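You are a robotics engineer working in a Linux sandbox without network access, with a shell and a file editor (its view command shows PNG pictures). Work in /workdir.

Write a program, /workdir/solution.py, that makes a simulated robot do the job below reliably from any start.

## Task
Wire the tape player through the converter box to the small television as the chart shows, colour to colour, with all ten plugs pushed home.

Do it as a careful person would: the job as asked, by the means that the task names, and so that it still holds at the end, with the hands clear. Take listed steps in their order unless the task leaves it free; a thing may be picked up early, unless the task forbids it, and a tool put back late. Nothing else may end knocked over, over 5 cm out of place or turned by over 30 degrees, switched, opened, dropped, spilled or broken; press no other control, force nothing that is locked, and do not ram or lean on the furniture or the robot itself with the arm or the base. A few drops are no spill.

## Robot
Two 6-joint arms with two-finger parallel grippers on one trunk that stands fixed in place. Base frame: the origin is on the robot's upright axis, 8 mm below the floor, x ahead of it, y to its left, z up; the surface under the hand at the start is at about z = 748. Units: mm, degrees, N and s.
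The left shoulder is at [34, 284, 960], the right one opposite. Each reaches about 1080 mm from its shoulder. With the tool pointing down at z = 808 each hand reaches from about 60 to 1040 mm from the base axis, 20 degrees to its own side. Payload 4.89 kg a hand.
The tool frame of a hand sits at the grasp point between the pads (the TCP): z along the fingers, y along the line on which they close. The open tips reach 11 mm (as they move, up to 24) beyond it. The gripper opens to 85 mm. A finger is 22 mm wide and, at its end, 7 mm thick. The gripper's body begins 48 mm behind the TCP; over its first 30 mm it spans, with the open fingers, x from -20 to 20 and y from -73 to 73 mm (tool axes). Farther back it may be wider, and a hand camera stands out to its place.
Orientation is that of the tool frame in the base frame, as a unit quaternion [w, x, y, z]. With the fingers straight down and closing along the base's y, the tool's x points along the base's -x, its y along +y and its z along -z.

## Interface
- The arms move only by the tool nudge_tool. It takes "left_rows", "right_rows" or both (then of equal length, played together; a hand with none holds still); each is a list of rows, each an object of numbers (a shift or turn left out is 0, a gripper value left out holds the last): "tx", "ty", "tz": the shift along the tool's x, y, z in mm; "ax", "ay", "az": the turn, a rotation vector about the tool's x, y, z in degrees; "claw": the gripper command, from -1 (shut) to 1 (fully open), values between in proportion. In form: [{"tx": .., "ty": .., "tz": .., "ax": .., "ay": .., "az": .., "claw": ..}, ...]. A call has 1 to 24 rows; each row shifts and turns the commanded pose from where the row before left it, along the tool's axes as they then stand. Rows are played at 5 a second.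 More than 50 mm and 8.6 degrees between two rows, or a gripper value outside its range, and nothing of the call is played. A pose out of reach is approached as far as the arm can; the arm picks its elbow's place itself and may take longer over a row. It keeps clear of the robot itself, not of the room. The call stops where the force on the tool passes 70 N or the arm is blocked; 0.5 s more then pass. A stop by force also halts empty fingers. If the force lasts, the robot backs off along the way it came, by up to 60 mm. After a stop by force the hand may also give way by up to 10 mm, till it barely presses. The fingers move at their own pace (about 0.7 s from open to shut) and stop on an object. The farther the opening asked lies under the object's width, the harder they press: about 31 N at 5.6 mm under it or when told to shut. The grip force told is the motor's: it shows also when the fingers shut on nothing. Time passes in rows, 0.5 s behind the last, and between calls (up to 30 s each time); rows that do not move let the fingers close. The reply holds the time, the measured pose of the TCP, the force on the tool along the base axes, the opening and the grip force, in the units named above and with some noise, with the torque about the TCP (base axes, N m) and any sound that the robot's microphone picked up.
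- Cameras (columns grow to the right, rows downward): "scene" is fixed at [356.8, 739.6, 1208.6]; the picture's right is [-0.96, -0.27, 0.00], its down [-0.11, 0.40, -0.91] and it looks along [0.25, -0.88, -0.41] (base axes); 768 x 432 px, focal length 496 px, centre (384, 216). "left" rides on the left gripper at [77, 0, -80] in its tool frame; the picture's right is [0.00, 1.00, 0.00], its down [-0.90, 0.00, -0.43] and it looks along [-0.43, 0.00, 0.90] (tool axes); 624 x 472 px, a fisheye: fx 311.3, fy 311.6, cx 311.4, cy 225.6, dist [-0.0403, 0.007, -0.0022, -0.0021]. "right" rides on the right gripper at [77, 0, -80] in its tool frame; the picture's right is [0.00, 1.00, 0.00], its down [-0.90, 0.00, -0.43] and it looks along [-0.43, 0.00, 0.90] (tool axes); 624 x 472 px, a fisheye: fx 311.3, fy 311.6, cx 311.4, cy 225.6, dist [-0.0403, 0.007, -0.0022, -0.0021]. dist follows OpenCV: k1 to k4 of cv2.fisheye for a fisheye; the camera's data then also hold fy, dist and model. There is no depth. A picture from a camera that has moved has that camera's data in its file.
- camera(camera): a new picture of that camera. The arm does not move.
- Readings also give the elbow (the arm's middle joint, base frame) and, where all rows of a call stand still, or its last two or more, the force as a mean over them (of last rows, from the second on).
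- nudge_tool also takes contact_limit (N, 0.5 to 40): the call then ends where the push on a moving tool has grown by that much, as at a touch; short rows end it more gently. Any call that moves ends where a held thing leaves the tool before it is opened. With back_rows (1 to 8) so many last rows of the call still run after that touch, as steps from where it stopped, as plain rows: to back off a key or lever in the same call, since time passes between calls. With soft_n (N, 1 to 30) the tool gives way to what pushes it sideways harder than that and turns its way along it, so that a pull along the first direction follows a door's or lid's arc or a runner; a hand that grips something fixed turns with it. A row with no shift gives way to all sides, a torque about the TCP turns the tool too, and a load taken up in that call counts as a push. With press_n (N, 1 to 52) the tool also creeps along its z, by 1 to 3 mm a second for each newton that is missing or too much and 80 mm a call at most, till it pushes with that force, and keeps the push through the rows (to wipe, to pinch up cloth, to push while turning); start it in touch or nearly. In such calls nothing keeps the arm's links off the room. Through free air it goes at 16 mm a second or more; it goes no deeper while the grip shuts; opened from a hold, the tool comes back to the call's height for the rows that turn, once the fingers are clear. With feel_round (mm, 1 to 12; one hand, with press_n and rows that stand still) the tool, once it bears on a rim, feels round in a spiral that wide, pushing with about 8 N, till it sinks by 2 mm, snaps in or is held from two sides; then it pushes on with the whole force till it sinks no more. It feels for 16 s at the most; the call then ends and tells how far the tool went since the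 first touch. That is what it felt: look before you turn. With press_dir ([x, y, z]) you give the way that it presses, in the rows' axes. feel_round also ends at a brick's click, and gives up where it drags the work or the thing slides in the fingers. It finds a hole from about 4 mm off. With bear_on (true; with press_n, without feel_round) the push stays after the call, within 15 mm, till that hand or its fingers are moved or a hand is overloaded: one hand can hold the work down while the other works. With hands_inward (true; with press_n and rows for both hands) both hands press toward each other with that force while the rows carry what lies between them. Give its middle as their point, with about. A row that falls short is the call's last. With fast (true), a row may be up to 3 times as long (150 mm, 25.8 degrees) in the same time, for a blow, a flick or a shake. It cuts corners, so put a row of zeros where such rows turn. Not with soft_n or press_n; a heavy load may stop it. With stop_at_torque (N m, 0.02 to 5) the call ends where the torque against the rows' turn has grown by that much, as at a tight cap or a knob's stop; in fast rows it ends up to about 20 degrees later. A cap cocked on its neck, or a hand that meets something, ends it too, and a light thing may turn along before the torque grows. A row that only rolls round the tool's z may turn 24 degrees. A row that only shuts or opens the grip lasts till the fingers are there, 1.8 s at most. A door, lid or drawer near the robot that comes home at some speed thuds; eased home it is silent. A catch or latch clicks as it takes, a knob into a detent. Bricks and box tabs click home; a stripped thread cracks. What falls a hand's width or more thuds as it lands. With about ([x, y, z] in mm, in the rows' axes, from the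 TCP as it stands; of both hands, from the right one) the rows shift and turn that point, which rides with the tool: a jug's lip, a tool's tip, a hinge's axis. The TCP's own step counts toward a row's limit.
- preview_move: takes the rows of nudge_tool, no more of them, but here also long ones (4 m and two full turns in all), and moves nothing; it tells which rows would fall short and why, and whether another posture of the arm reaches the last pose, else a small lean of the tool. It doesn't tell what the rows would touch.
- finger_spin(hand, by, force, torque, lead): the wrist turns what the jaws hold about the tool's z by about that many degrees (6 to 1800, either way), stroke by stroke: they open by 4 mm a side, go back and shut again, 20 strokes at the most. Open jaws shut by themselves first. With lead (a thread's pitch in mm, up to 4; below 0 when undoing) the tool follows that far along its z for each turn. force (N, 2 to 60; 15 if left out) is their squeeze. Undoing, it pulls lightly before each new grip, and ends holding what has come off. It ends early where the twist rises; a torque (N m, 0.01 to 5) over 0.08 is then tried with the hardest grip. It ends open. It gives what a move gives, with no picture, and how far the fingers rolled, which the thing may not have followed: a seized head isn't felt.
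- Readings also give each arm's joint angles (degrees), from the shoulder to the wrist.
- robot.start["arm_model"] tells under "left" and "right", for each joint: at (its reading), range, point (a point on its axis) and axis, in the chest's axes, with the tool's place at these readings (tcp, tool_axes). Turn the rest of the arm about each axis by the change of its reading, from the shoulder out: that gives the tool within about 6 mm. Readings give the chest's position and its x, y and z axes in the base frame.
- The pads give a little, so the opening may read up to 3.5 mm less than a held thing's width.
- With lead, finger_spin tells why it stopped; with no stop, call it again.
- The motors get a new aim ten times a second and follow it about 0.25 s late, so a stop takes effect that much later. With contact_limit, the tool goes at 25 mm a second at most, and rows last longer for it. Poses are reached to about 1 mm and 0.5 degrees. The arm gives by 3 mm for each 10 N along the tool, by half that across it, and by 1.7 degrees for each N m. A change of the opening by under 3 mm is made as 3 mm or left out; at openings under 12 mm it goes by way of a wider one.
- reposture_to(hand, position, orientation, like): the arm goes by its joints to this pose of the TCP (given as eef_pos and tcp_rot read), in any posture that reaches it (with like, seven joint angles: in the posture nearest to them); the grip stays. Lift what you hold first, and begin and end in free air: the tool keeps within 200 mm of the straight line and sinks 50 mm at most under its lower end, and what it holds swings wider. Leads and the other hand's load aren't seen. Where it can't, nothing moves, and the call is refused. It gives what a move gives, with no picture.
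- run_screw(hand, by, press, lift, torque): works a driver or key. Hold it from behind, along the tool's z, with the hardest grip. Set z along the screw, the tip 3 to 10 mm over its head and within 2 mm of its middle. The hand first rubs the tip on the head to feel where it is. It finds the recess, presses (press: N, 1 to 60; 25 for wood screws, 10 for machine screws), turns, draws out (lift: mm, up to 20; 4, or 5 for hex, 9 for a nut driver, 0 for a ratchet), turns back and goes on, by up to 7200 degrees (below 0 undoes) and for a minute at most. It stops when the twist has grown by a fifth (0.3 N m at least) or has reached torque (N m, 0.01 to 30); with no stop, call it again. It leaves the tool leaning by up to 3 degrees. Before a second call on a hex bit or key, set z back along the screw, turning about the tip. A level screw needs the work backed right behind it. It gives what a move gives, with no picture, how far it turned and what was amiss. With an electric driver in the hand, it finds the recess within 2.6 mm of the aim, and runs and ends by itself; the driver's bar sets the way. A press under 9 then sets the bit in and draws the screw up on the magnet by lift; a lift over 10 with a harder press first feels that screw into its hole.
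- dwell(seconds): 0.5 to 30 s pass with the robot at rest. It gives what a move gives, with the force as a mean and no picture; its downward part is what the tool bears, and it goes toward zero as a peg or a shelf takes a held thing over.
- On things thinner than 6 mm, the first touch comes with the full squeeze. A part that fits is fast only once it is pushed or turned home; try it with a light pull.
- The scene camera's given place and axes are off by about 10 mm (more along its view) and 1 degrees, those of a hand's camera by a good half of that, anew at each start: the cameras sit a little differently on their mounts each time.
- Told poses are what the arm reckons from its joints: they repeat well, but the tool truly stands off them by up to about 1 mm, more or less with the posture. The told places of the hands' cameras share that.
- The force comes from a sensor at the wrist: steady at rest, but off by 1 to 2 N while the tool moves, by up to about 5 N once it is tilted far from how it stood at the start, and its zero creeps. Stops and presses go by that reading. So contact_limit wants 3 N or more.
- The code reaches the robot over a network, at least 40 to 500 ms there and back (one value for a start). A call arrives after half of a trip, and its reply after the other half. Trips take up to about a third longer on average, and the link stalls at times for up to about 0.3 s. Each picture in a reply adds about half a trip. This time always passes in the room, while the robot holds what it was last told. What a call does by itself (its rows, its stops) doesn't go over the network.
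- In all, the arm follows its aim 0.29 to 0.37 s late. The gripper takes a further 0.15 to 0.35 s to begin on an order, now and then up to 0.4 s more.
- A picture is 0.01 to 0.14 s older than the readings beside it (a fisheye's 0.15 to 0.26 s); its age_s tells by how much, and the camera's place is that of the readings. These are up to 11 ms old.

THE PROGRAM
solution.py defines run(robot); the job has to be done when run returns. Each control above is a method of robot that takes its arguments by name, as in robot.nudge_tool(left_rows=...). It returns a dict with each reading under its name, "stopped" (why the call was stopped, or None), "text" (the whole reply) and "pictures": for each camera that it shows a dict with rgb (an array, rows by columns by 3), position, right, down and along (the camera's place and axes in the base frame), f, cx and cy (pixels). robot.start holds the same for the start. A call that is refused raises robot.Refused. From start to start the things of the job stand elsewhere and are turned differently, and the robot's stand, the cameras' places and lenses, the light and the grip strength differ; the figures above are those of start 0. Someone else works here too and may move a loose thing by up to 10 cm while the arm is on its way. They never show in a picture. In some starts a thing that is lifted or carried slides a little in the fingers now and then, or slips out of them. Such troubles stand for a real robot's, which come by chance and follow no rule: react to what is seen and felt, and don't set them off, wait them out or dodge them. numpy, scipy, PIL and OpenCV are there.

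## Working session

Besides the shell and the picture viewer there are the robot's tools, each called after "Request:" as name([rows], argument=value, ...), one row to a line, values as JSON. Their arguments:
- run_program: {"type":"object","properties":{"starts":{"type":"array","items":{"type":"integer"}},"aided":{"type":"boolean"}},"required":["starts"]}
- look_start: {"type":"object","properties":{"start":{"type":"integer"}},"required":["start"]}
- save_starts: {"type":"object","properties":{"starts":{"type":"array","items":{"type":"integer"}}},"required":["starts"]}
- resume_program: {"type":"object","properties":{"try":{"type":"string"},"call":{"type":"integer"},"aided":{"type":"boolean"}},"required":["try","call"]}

Start 0 reads:
time_s: 0.0
left_eef_pos: [525.4, 193.4, 1014.6]
left_tcp_rot: [-0.001, 0.0, 1.0, 0.0]
left_wrist_force: [0.0, 0.0, 0.0]
left_ft_torque: [0.0, 0.0, 0.0]
left_grip_width: 85.2
left_grasp_force: 0.0
left_joint angles: [10.9, 4.0, 0.0, 104.9, 108.8, 89.9, 10.9]
left_elbow: [88.0, 407.9, 1384.1]
right_eef_pos: [612.4, -371.3, 1097.5]
right_tcp_rot: [0.0, 0.0, 1.0, 0.0]
right_wrist_force: [0.0, 0.0, 0.0]
right_ft_torque: [0.0, 0.0, 0.0]
right_grip_width: 85.2
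right_grasp_force: 0.2
right_joint angles: [-9.0, 6.5, 0.0, 89.7, 96.3, 90.0, -9.0]
right_elbow: [109.1, -421.0, 1382.1]
chest position: [0.0, 0.1, 960.0]
chest axes: [[1.0, 0.0, 0.0], [0.0, 1.0, 0.0], [0.0, 0.0, 1.0]]
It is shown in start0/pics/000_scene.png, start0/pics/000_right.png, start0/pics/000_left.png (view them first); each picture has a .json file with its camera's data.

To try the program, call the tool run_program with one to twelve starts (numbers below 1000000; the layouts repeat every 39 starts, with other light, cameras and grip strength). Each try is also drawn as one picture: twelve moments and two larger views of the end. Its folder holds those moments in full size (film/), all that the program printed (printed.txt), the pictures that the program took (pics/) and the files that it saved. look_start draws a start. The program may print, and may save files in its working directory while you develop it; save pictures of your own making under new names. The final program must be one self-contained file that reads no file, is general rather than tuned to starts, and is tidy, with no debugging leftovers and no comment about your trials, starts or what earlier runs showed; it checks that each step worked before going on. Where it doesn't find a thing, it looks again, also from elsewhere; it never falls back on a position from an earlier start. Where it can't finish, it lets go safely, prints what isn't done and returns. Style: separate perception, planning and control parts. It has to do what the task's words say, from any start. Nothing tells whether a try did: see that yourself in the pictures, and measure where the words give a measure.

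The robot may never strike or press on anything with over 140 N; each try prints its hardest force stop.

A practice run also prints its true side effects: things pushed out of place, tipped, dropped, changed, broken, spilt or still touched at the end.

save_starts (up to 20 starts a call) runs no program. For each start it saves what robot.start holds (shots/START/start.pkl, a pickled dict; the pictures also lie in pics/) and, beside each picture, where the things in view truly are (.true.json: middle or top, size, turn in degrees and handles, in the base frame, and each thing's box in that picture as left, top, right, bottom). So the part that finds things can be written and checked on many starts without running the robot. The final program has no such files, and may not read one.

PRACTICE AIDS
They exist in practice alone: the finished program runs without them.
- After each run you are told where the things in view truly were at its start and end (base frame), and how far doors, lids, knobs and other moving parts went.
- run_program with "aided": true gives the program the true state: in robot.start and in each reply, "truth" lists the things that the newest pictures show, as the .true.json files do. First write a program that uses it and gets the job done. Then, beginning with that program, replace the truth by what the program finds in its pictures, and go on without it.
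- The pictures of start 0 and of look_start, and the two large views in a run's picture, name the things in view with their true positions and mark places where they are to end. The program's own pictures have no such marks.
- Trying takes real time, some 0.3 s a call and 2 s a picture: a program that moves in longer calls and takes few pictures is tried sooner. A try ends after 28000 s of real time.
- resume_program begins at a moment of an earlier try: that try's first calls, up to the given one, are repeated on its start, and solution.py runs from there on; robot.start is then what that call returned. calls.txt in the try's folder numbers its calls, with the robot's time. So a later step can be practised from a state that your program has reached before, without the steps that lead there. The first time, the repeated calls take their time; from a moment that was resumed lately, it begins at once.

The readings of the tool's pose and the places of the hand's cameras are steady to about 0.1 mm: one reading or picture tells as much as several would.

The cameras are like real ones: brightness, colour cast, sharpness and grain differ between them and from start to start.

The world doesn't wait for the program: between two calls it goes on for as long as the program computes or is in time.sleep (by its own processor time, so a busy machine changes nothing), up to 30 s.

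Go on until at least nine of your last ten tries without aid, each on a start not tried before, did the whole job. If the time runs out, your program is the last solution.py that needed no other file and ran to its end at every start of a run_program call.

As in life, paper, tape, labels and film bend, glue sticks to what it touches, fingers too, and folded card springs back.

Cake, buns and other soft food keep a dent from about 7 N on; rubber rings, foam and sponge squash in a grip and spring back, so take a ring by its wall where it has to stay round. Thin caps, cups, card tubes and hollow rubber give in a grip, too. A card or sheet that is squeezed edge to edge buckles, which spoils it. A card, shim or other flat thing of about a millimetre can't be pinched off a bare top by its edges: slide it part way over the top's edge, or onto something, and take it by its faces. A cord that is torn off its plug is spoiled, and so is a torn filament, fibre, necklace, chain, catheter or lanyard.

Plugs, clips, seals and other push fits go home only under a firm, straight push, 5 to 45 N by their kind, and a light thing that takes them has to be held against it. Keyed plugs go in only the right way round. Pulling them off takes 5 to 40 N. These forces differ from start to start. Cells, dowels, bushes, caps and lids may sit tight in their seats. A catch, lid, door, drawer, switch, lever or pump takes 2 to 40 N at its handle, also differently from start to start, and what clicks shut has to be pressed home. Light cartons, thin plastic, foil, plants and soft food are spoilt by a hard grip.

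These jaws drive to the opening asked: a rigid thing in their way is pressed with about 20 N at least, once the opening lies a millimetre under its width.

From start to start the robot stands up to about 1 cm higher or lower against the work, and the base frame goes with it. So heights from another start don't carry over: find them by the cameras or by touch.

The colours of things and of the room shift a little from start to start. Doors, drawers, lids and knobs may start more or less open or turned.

View /workdir/start0/pics/000_scene.png

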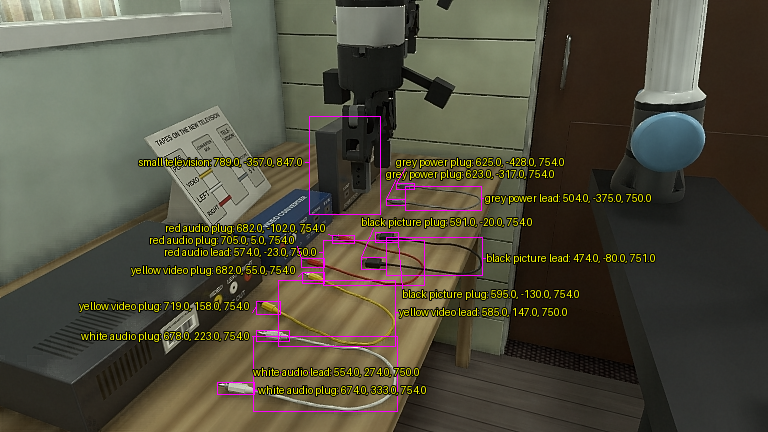

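View /workdir/start0/pics/000_right.png

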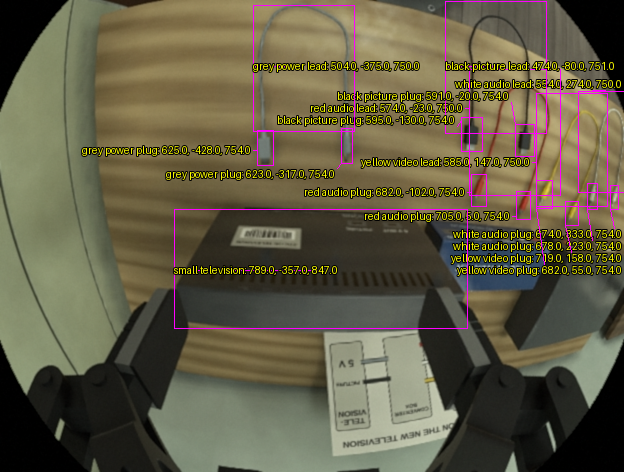

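View /workdir/start0/pics/000_left.png

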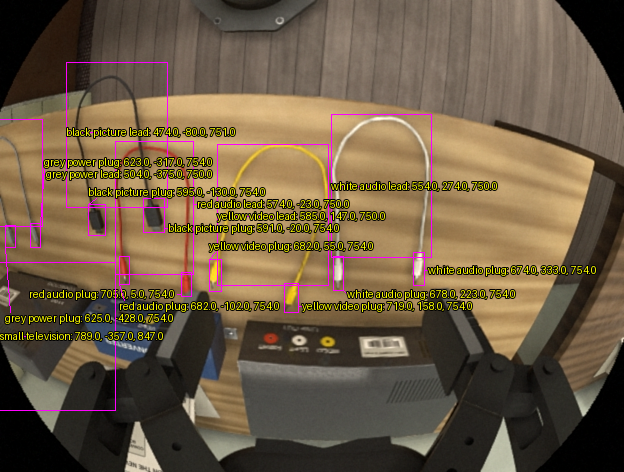

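```bash
cd /workdir; ls -laR . | head -50; for f in start0/pics/*.json; do echo $f; cat $f; echo; done; nproc; free -g; python3 -V; python3 -c "import cv2, scipy, numpy; print(cv2.__version__, scipy.__version__, numpy.__version__)"; pip list 2>/dev/null
```

```text
.:
total 16
drwxr-xr-x  4 agent agent 4096 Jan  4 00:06 .
drwxr-xr-x 22 root  root  4096 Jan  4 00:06 ..
drwxr-xr-x  2 agent agent 4096 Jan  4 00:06 pics
drwxr-xr-x  3 agent agent 4096 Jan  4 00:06 start0

./pics:
total 8
drwxr-xr-x 2 agent agent 4096 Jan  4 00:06 .
drwxr-xr-x 4 agent agent 4096 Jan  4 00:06 ..

./start0:
total 12
drwxr-xr-x 3 agent agent 4096 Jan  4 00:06 .
drwxr-xr-x 4 agent agent 4096 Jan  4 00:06 ..
drwxr-xr-x 2 agent agent 4096 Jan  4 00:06 pics

./start0/pics:
total 1224
drwxr-xr-x 2 agent agent   4096 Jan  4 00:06 .
drwxr-xr-x 3 agent agent   4096 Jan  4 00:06 ..
-rw-r--r-- 1 agent agent    271 Jan  1  1970 000_left.json
-rw-r--r-- 1 agent agent 418554 Jan  1  1970 000_left.png
-rw-r--r-- 1 agent agent    273 Jan  1  1970 000_right.json
-rw-r--r-- 1 agent agent 369346 Jan  1  1970 000_right.png
-rw-r--r-- 1 agent agent    197 Jan  1  1970 000_scene.json
-rw-r--r-- 1 agent agent 434687 Jan  1  1970 000_scene.png
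start0/pics/000_left.json
{"position": [448.7, 194.6, 1095.1], "right": [0.001, 1.0, -0.0017], "down": [0.9041, -0.0002, 0.4273], "along": [0.4273, -0.0019, -0.9041], "f": 311.3, "cx": 311.4, "cy": 225.6, "fy": 311.6, "dist": [-0.0403, 0.007, -0.0022, -0.0021], "model": "fisheye", "age_s": 0.211}
start0/pics/000_right.json
{"position": [534.4, -370.6, 1177.0], "right": [0.0006, 1.0, -0.0007], "down": [0.9031, -0.0002, 0.4295], "along": [0.4295, -0.0008, -0.9031], "f": 311.3, "cx": 311.4, "cy": 225.6, "fy": 311.6, "dist": [-0.0403, 0.007, -0.0022, -0.0021], "model": "fisheye", "age_s": 0.214}
start0/pics/000_scene.json
{"position": [356.8, 739.6, 1208.6], "right": [-0.9618, -0.2737, 0.0], "down": [-0.1128, 0.3964, -0.9111], "along": [0.2494, -0.8763, -0.4122], "f": 496.5, "cx": 384.0, "cy": 216.0, "age_s": 0.018}
2
               total        used        free      shared  buff/cache   available
Mem:               3           0           3           0           0           3
Swap:              0           0           0
Python 3.13.15
4.12.0 1.16.1 2.3.5
```

Request:
save_starts(starts=[0,1,2,3,4,5,6,7,8,9,10,11,12,13,14,15,16,17,18,19])

```text
shots/0: start.pkl, pics/000_scene.true.json, pics/000_right.true.json, pics/000_left.true.json
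shots/1: start.pkl, pics/000_scene.true.json, pics/000_right.true.json, pics/000_left.true.json
shots/2: start.pkl, pics/000_scene.true.json, pics/000_right.true.json, pics/000_left.true.json
shots/3: start.pkl, pics/000_scene.true.json, pics/000_right.true.json, pics/000_left.true.json
shots/4: start.pkl, pics/000_scene.true.json, pics/000_right.true.json, pics/000_left.true.json
shots/5: start.pkl, pics/000_scene.true.json, pics/000_right.true.json, pics/000_left.true.json
shots/6: start.pkl, pics/000_scene.true.json, pics/000_right.true.json, pics/000_left.true.json
shots/7: start.pkl, pics/000_scene.true.json, pics/000_right.true.json, pics/000_left.true.json
shots/8: start.pkl, pics/000_scene.true.json, pics/000_right.true.json, pics/000_left.true.json
shots/9: start.pkl, pics/000_scene.true.json, pics/000_right.true.json, pics/000_left.true.json
shots/10: start.pkl, pics/000_scene.true.json, pics/000_right.true.json, pics/000_left.true.json
shots/11: start.pkl, pics/000_scene.true.json, pics/000_right.true.json, pics/000_left.true.json
shots/12: start.pkl, pics/000_scene.true.json, pics/000_right.true.json, pics/000_left.true.json
shots/13: start.pkl, pics/000_scene.true.json, pics/000_right.true.json, pics/000_left.true.json
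shots/14: start.pkl, pics/000_scene.true.json, pics/000_right.true.json, pics/000_left.true.json
shots/15: start.pkl, pics/000_scene.true.json, pics/000_right.true.json, pics/000_left.true.json
shots/16: start.pkl, pics/000_scene.true.json, pics/000_right.true.json, pics/000_left.true.json
shots/17: start.pkl, pics/000_scene.true.json, pics/000_right.true.json, pics/000_left.true.json
shots/18: start.pkl, pics/000_scene.true.json, pics/000_right.true.json, pics/000_left.true.json
shots/19: start.pkl, pics/000_scene.true.json, pics/000_right.true.json, pics/000_left.true.json
```

```bash
cd /workdir; ls; ls shots/0 shots/0/*; cat shots/0/pics/*left*.true.json
```

```text
pics
shots
start0
shots/0/start.pkl

shots/0:
pics
start.pkl

shots/0/pics:
000_left.json
000_left.png
000_left.true.json
000_right.json
000_right.png
000_right.true.json
000_scene.json
000_scene.png
000_scene.true.json
{"time_s": 0.0, "things": [{"name": "white audio lead", "centre": [554.0, 274.0, 750.0], "corners": [[650.0, 332.0, 754.0], [486.0, 303.0, 750.0], [500.0, 231.0, 750.0], [654.0, 222.0, 754.0]], "top_z": 754.0, "box": [331, 114, 431, 257]}, {"name": "white audio plug", "centre": [674.0, 333.0, 754.0], "size": [12.0, 12.0, 52.0], "yaw": -88.0, "tilt": 90, "foot_top_z": [748.0, 760.0], "box": [413, 252, 424, 285]}, {"name": "white audio plug", "centre": [678.0, 223.0, 754.0], "size": [12.0, 12.0, 52.0], "yaw": -88.0, "tilt": 90, "foot_top_z": [748.0, 760.0], "box": [333, 256, 343, 290]}, {"name": "yellow video lead", "centre": [585.0, 147.0, 750.0], "corners": [[532.0, 201.0, 750.0], [514.0, 135.0, 750.0], [659.0, 63.0, 754.0], [696.0, 166.0, 754.0]], "top_z": 754.0, "box": [217, 144, 328, 285]}, {"name": "yellow video plug", "centre": [719.0, 158.0, 754.0], "size": [12.0, 12.0, 52.0], "yaw":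 -110.0, "tilt": 90, "foot_top_z": [748.0, 760.0], "box": [284, 283, 298, 312]}, {"name": "yellow video plug", "centre": [682.0, 55.0, 754.0], "size": [12.0, 12.0, 52.0], "yaw": -110.0, "tilt": 90, "foot_top_z": [748.0, 760.0], "box": [209, 259, 221, 291]}, {"name": "red audio lead", "centre": [574.0, -23.0, 750.0], "corners": [[522.0, 29.0, 750.0], [506.0, -49.0, 750.0], [658.0, -97.0, 754.0], [681.0, 10.0, 754.0]], "top_z": 754.0, "box": [115, 141, 193, 274]}, {"name": "red audio plug", "centre": [705.0, 5.0, 754.0], "size": [12.0, 12.0, 52.0], "yaw": -102.0, "tilt": 90, "foot_top_z": [748.0, 760.0], "box": [181, 272, 191, 296]}, {"name": "red audio plug", "centre": [682.0, -102.0, 754.0], "size": [12.0, 12.0, 52.0], "yaw": -102.0, "tilt": 90, "foot_top_z": [748.0, 760.0], "box": [119, 256, 129, 284]}, {"name": "black picture lead", "centre": [474.0, -80.0, 751.0], "corners": [[570.0, -21.0, 754.0], [406.0, -50.0, 747.0], [419.0, -123.0, 749.0], [574.0, -131.0, 754.0]], "top_z": 754.0, "box": [66, 62, 167, 207]}, {"name": "black picture plug", "centre": [591.0, -20.0, 754.0], "size": [21.0, 12.0, 47.0], "yaw": -87.0, "tilt": 89, "foot_top_z": [748.0, 760.0], "box": [143, 198, 164, 232]}, {"name": "black picture plug", "centre": [595.0, -130.0, 754.0], "size": [21.0, 12.0, 47.0], "yaw": -88.0, "tilt": 90, "foot_top_z": [748.0, 760.0], "box": [88, 204, 105, 235]}, {"name": "grey power lead", "centre": [504.0, -375.0, 750.0], "corners": [[601.0, -318.0, 754.0], [451.0, -331.0, 750.0], [437.0, -409.0, 750.0], [603.0, -428.0, 754.0]], "top_z": 754.0, "box": [-13, 119, 42, 226]}, {"name": "grey power plug", "centre": [623.0, -317.0, 754.0], "size": [12.0, 12.0, 48.0], "yaw": -89.0, "tilt": 90, "foot_top_z": [748.0, 760.0], "box": [30, 223, 40, 247]}, {"name": "grey power plug",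 "centre": [625.0, -428.0, 754.0], "size": [17.0, 12.0, 47.0], "yaw": -89.0, "tilt": 90, "foot_top_z": [748.0, 760.0], "box": [5, 225, 15, 247]}, {"name": "small television", "centre": [789.0, -357.0, 847.0], "size": [290.0, 140.0, 198.0], "yaw": -93.0, "tilt": 0, "foot_top_z": [748.0, 946.0], "box": [-22, 262, 115, 410]}]}
```

Request:
save_starts(starts=[20,21,22,23,24,25,26,27,28,29,30,31,32,33,34,35,36,37,38])

```text
shots/20: start.pkl, pics/000_scene.true.json, pics/000_right.true.json, pics/000_left.true.json
shots/21: start.pkl, pics/000_scene.true.json, pics/000_right.true.json, pics/000_left.true.json
shots/22: start.pkl, pics/000_scene.true.json, pics/000_right.true.json, pics/000_left.true.json
shots/23: start.pkl, pics/000_scene.true.json, pics/000_right.true.json, pics/000_left.true.json
shots/24: start.pkl, pics/000_scene.true.json, pics/000_right.true.json, pics/000_left.true.json
shots/25: start.pkl, pics/000_scene.true.json, pics/000_right.true.json, pics/000_left.true.json
shots/26: start.pkl, pics/000_scene.true.json, pics/000_right.true.json, pics/000_left.true.json
shots/27: start.pkl, pics/000_scene.true.json, pics/000_right.true.json, pics/000_left.true.json
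shots/28: start.pkl, pics/000_scene.true.json, pics/000_right.true.json, pics/000_left.true.json
shots/29: start.pkl, pics/000_scene.true.json, pics/000_right.true.json, pics/000_left.true.json
shots/30: start.pkl, pics/000_scene.true.json, pics/000_right.true.json, pics/000_left.true.json
shots/31: start.pkl, pics/000_scene.true.json, pics/000_right.true.json, pics/000_left.true.json
shots/32: start.pkl, pics/000_scene.true.json, pics/000_right.true.json, pics/000_left.true.json
shots/33: start.pkl, pics/000_scene.true.json, pics/000_right.true.json, pics/000_left.true.json
shots/34: start.pkl, pics/000_scene.true.json, pics/000_right.true.json, pics/000_left.true.json
shots/35: start.pkl, pics/000_scene.true.json, pics/000_right.true.json, pics/000_left.true.json
shots/36: start.pkl, pics/000_scene.true.json, pics/000_right.true.json, pics/000_left.true.json
shots/37: start.pkl, pics/000_scene.true.json, pics/000_right.true.json, pics/000_left.true.json
shots/38: start.pkl, pics/000_scene.true.json, pics/000_right.true.json, pics/000_left.true.json
```

```bash
cd /workdir; python3 -c "
import pickle,json
s=pickle.load(open('shots/0/start.pkl','rb'))
for k,v in s.items():
    if k=='pictures':
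        for c,p in v.items(): print(c,{a:(b.shape if a=='rgb' else b) for a,b in p.items()})
    else: print(k,v)
for c in ['scene','right']:
    for t in json.load(open(f'shots/0/pics/000_{c}.true.json'))['things']: print(c,t)
"
mkdir -p dev; cat > dev/mont.py <<'E'
import sys,cv2,numpy as np
def mont(files,out,cols=3,scale=1.0):
    ims=[cv2.imread(f) if isinstance(f,str) else f for f in files]
    ims=[cv2.resize(i,None,fx=scale,fy=scale,interpolation=cv2.INTER_AREA if scale<1 else cv2.INTER_CUBIC) for i in ims]
    h=max(i.shape[0] for i in ims);w=max(i.shape[1] for i in ims)
    rows=(len(ims)+cols-1)//cols
    M=np.zeros((rows*h,cols*w,3),np.uint8)
    for k,i in enumerate(ims):
        M[k//cols*h:k//cols*h+i.shape[0],k%cols*w:k%cols*w+i.shape[1]]=i
    cv2.imwrite(out,M)
if __name__=='__main__':
    mont(sys.argv[4:],sys.argv[1],int(sys.argv[2]),float(sys.argv[3]))
E
python3 dev/mont.py dev/m.png 3 0.8 shots/{0,1,2,3,4,5,6,7,8,9,10,11}/pics/000_scene.png
python3 dev/mont.py dev/m2.png 4 0.8 shots/{1,2,3,4,5,6}/pics/000_{right,left}.png
```

```text
stopped None
text time_s: 0.0
left_eef_pos: [525.4, 193.4, 1014.6]
left_tcp_rot: [-0.001, 0.0, 1.0, 0.0]
left_wrist_force: [0.0, 0.0, 0.0]
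left_ft_torque: [0.0, 0.0, 0.0]
left_grip_width: 85.2
left_grasp_force: 0.0
left_joint angles: [10.9, 4.0, 0.0, 104.9, 108.8, 89.9, 10.9]
left_elbow: [88.0, 407.9, 1384.1]
right_eef_pos: [612.4, -371.3, 1097.5]
right_tcp_rot: [0.0, 0.0, 1.0, 0.0]
right_wrist_force: [0.0, 0.0, 0.0]
right_ft_torque: [0.0, 0.0, 0.0]
right_grip_width: 85.2
right_grasp_force: 0.2
right_joint angles: [-9.0, 6.5, 0.0, 89.7, 96.3, 90.0, -9.0]
right_elbow: [109.1, -421.0, 1382.1]
chest position: [0.0, 0.1, 960.0]
chest axes: [[1.0, 0.0, 0.0], [0.0, 1.0, 0.0], [0.0, 0.0, 1.0]]
time_s 0.0
left_eef_pos [525.4, 193.4, 1014.6]
left_tcp_rot [-0.001, 0.0, 1.0, 0.0]
left_wrist_force [0.0, 0.0, 0.0]
left_ft_torque [0.0, 0.0, 0.0]
left_grip_width 85.2
left_grasp_force 0.0
left_joint angles [10.9, 4.0, 0.0, 104.9, 108.8, 89.9, 10.9]
left_elbow [88.0, 407.9, 1384.1]
right_eef_pos [612.4, -371.3, 1097.5]
right_tcp_rot [0.0, 0.0, 1.0, 0.0]
right_wrist_force [0.0, 0.0, 0.0]
right_ft_torque [0.0, 0.0, 0.0]
right_grip_width 85.2
right_grasp_force 0.2
right_joint angles [-9.0, 6.5, 0.0, 89.7, 96.3, 90.0, -9.0]
right_elbow [109.1, -421.0, 1382.1]
chest position [0.0, 0.1, 960.0]
chest axes [[1.0, 0.0, 0.0], [0.0, 1.0, 0.0], [0.0, 0.0, 1.0]]
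scene {'position': array([ 356.8,  739.6, 1208.6]), 'right': array([-0.9618, -0.2737,  0.    ]), 'down': array([-0.1128,  0.3964, -0.9111]), 'along': array([ 0.2494, -0.8763, -0.4122]), 'f': 496.5, 'cx': 384.0, 'cy': 216.0, 'age_s': 0.018, 'rgb': (432, 768, 3)}
right {'position': array([ 534.4, -370.6, 1177. ]), 'right': array([ 6.e-04,  1.e+00, -7.e-04]), 'down': array([ 9.031e-01, -2.000e-04,  4.295e-01]), 'along': array([ 4.295e-01, -8.000e-04, -9.031e-01]), 'f': 311.3, 'cx': 311.4, 'cy': 225.6, 'fy': 311.6, 'dist': array([-0.0403,  0.007 , -0.0022, -0.0021]), 'model': 'fisheye', 'age_s': 0.214, 'rgb': (472, 624, 3)}
left {'position': array([ 448.7,  194.6, 1095.1]), 'right': array([ 0.001 ,  1.    , -0.0017]), 'down': array([ 9.041e-01, -2.000e-04,  4.273e-01]), 'along': array([ 0.4273, -0.0019, -0.9041]), 'f': 311.3, 'cx': 311.4, 'cy': 225.6, 'fy': 311.6, 'dist': array([-0.0403,  0.007 , -0.0022, -0.0021]), 'model': 'fisheye', 'age_s': 0.211, 'rgb': (472, 624, 3)}
arm_model {'left': {'at': [10.94, 4.0, 0.0, 104.92, 108.81, 89.94, 10.91], 'range': [[-170.0, 170.0], [-95.0, 112.0], [0.0, 0.0], [2.0, 164.0], [-66.0, 273.0], [-170.0, 170.0], [-175.0, 175.0]], 'point': [[60.0, 420.0, 0.0], [33.8, 284.5, 0.0], [33.8, 284.5, 0.0], [87.7, 407.5, 424.0], [451.8, 337.1, 296.9], [427.7, 212.4, 296.9], [525.7, 193.4, 196.7]], 'axis': [[0.0, 0.0, -1.0], [0.1898, 0.9818, 0.0], [0.0, 0.0, 0.0], [0.1898, 0.9818, 0.0], [-0.1898, -0.9818, 0.0], [0.9818, -0.1898, -0.0018], [0.002, 0.0007, 1.0]], 'slides': [False, False, False, False, False, False, False], 'tcp': [525.4, 193.3, 54.6], 'tool_axes': [[-1.0, 0.0006, 0.002], [0.0006, 1.0, -0.0007], [-0.002, -0.0007, -1.0]]}, 'right': {'at': [-8.97, 6.54, 0.0, 89.73, 96.27, 90.0, -8.98], 'range': [[-170.0, 170.0], [-95.0, 112.0], [0.0, 0.0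], [2.0, 164.0], [-66.0, 273.0], [-170.0, 170.0], [-175.0, 175.0]], 'point': [[60.0, -420.0, 0.0], [81.5, -283.7, 0.0], [81.5, -283.7, 0.0], [108.9, -420.6, 422.2], [493.8, -481.4, 379.5], [513.6, -355.9, 379.5], [612.4, -371.5, 279.5]], 'axis': [[0.0, 0.0, 1.0], [0.1559, 0.9878, 0.0], [0.0, 0.0, 0.0], [0.1559, 0.9878, 0.0], [-0.1559, -0.9878, 0.0], [-0.9878, 0.1559, 0.0], [0.0001, 0.0001, -1.0]], 'slides': [False, False, False, False, False, False, False], 'tcp': [612.4, -371.5, 137.4], 'tool_axes': [[-1.0, -0.0002, -0.0001], [-0.0002, 1.0, 0.0001], [0.0001, 0.0001, -1.0]]}}
scene {'name': 'white audio lead', 'centre': [554.0, 274.0, 750.0], 'corners': [[650.0, 332.0, 754.0], [486.0, 303.0, 750.0], [500.0, 231.0, 750.0], [654.0, 222.0, 754.0]], 'top_z': 754.0, 'box': [253, 336, 397, 411]}
scene {'name': 'white audio plug', 'centre': [674.0, 333.0, 754.0], 'size': [12.0, 12.0, 52.0], 'yaw': -88.0, 'tilt': 90, 'foot_top_z': [748.0, 760.0], 'box': [217, 382, 254, 394]}
scene {'name': 'white audio plug', 'centre': [678.0, 223.0, 754.0], 'size': [12.0, 12.0, 52.0], 'yaw': -88.0, 'tilt': 90, 'foot_top_z': [748.0, 760.0], 'box': [256, 330, 289, 341]}
scene {'name': 'yellow video lead', 'centre': [585.0, 147.0, 750.0], 'corners': [[532.0, 201.0, 750.0], [514.0, 135.0, 750.0], [659.0, 63.0, 754.0], [696.0, 166.0, 754.0]], 'top_z': 754.0, 'box': [278, 280, 395, 346]}
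scene {'name': 'yellow video plug', 'centre': [719.0, 158.0, 754.0], 'size': [12.0, 12.0, 52.0], 'yaw': -110.0, 'tilt': 90, 'foot_top_z': [748.0, 760.0], 'box': [256, 301, 280, 314]}
scene {'name': 'yellow video plug', 'centre': [682.0, 55.0, 754.0], 'size': [12.0, 12.0, 52.0], 'yaw': -110.0, 'tilt': 90, 'foot_top_z': [748.0, 760.0], 'box': [302, 272, 324, 283]}
scene {'name': 'red audio lead', 'centre': [574.0, -23.0, 750.0], 'corners': [[522.0, 29.0, 750.0], [506.0, -49.0, 750.0], [658.0, -97.0, 754.0], [681.0, 10.0, 754.0]], 'top_z': 754.0, 'box': [323, 240, 424, 285]}
scene {'name': 'red audio plug', 'centre': [705.0, 5.0, 754.0], 'size': [12.0, 12.0, 52.0], 'yaw': -102.0, 'tilt': 90, 'foot_top_z': [748.0, 760.0], 'box': [301, 258, 324, 267]}
scene {'name': 'red audio plug', 'centre': [682.0, -102.0, 754.0], 'size': [12.0, 12.0, 52.0], 'yaw': -102.0, 'tilt': 90, 'foot_top_z': [748.0, 760.0], 'box': [332, 235, 354, 243]}
scene {'name': 'black picture lead', 'centre': [474.0, -80.0, 751.0], 'corners': [[570.0, -21.0, 754.0], [406.0, -50.0, 747.0], [419.0, -123.0, 749.0], [574.0, -131.0, 754.0]], 'top_z': 754.0, 'box': [386, 237, 482, 275]}
scene {'name': 'black picture plug', 'centre': [591.0, -20.0, 754.0], 'size': [21.0, 12.0, 47.0], 'yaw': -87.0, 'tilt': 89, 'foot_top_z': [748.0, 760.0], 'box': [361, 257, 386, 269]}
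scene {'name': 'black picture plug', 'centre': [595.0, -130.0, 754.0], 'size': [21.0, 12.0, 47.0], 'yaw': -88.0, 'tilt': 90, 'foot_top_z': [748.0, 760.0], 'box': [375, 232, 398, 242]}
scene {'name': 'grey power lead', 'centre': [504.0, -375.0, 750.0], 'corners': [[601.0, -318.0, 754.0], [451.0, -331.0, 750.0], [437.0, -409.0, 750.0], [603.0, -428.0, 754.0]], 'top_z': 754.0, 'box': [405, 186, 481, 210]}
scene {'name': 'grey power plug', 'centre': [623.0, -317.0, 754.0], 'size': [12.0, 12.0, 48.0], 'yaw': -89.0, 'tilt': 90, 'foot_top_z': [748.0, 760.0], 'box': [386, 199, 405, 205]}
scene {'name': 'grey power plug', 'centre': [625.0, -428.0, 754.0], 'size': [17.0, 12.0, 47.0], 'yaw': -89.0, 'tilt': 90, 'foot_top_z': [748.0, 760.0], 'box': [396, 183, 414, 189]}
scene {'name': 'small television', 'centre': [789.0, -357.0, 847.0], 'size': [290.0, 140.0, 198.0], 'yaw': -93.0, 'tilt': 0, 'foot_top_z': [748.0, 946.0], 'box': [309, 116, 380, 214]}
right {'name': 'white audio lead', 'centre': [554.0, 274.0, 750.0], 'corners': [[650.0, 332.0, 754.0], [486.0, 303.0, 750.0], [500.0, 231.0, 750.0], [654.0, 222.0, 754.0]], 'top_z': 754.0, 'box': [578, 91, 632, 192]}
right {'name': 'white audio plug', 'centre': [674.0, 333.0, 754.0], 'size': [12.0, 12.0, 52.0], 'yaw': -88.0, 'tilt': 90, 'foot_top_z': [748.0, 760.0], 'box': [610, 185, 618, 209]}
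right {'name': 'white audio plug', 'centre': [678.0, 223.0, 754.0], 'size': [12.0, 12.0, 52.0], 'yaw': -88.0, 'tilt': 90, 'foot_top_z': [748.0, 760.0], 'box': [587, 183, 597, 209]}
right {'name': 'yellow video lead', 'centre': [585.0, 147.0, 750.0], 'corners': [[532.0, 201.0, 750.0], [514.0, 135.0, 750.0], [659.0, 63.0, 754.0], [696.0, 166.0, 754.0]], 'top_z': 754.0, 'box': [536, 93, 607, 206]}
right {'name': 'yellow video plug', 'centre': [719.0, 158.0, 754.0], 'size': [12.0, 12.0, 52.0], 'yaw': -110.0, 'tilt': 90, 'foot_top_z': [748.0, 760.0], 'box': [565, 201, 578, 225]}
right {'name': 'yellow video plug', 'centre': [682.0, 55.0, 754.0], 'size': [12.0, 12.0, 52.0], 'yaw': -110.0, 'tilt': 90, 'foot_top_z': [748.0, 760.0], 'box': [536, 180, 552, 208]}
right {'name': 'red audio lead', 'centre': [574.0, -23.0, 750.0], 'corners': [[522.0, 29.0, 750.0], [506.0, -49.0, 750.0], [658.0, -97.0, 754.0], [681.0, 10.0, 754.0]], 'top_z': 754.0, 'box': [469, 69, 560, 195]}
right {'name': 'red audio plug', 'centre': [705.0, 5.0, 754.0], 'size': [12.0, 12.0, 52.0], 'yaw': -102.0, 'tilt': 90, 'foot_top_z': [748.0, 760.0], 'box': [516, 191, 530, 219]}
right {'name': 'red audio plug', 'centre': [682.0, -102.0, 754.0], 'size': [12.0, 12.0, 52.0], 'yaw': -102.0, 'tilt': 90, 'foot_top_z': [748.0, 760.0], 'box': [471, 174, 486, 206]}
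right {'name': 'black picture lead', 'centre': [474.0, -80.0, 751.0], 'corners': [[570.0, -21.0, 754.0], [406.0, -50.0, 747.0], [419.0, -123.0, 749.0], [574.0, -131.0, 754.0]], 'top_z': 754.0, 'box': [445, 1, 546, 133]}
right {'name': 'black picture plug', 'centre': [591.0, -20.0, 754.0], 'size': [21.0, 12.0, 47.0], 'yaw': -87.0, 'tilt': 89, 'foot_top_z': [748.0, 760.0], 'box': [515, 124, 534, 156]}
right {'name': 'black picture plug', 'centre': [595.0, -130.0, 754.0], 'size': [21.0, 12.0, 47.0], 'yaw': -88.0, 'tilt': 90, 'foot_top_z': [748.0, 760.0], 'box': [461, 117, 482, 151]}
right {'name': 'grey power lead', 'centre': [504.0, -375.0, 750.0], 'corners': [[601.0, -318.0, 754.0], [451.0, -331.0, 750.0], [437.0, -409.0, 750.0], [603.0, -428.0, 754.0]], 'top_z': 754.0, 'box': [253, 5, 354, 131]}
right {'name': 'grey power plug', 'centre': [623.0, -317.0, 754.0], 'size': [12.0, 12.0, 48.0], 'yaw': -89.0, 'tilt': 90, 'foot_top_z': [748.0, 760.0], 'box': [341, 128, 352, 163]}
right {'name': 'grey power plug', 'centre': [625.0, -428.0, 754.0], 'size': [17.0, 12.0, 47.0], 'yaw': -89.0, 'tilt': 90, 'foot_top_z': [748.0, 760.0], 'box': [257, 130, 273, 165]}
right {'name': 'small television', 'centre': [789.0, -357.0, 847.0], 'size': [290.0, 140.0, 198.0], 'yaw': -93.0, 'tilt': 0, 'foot_top_z': [748.0, 946.0], 'box': [174, 209, 467, 328]}
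```

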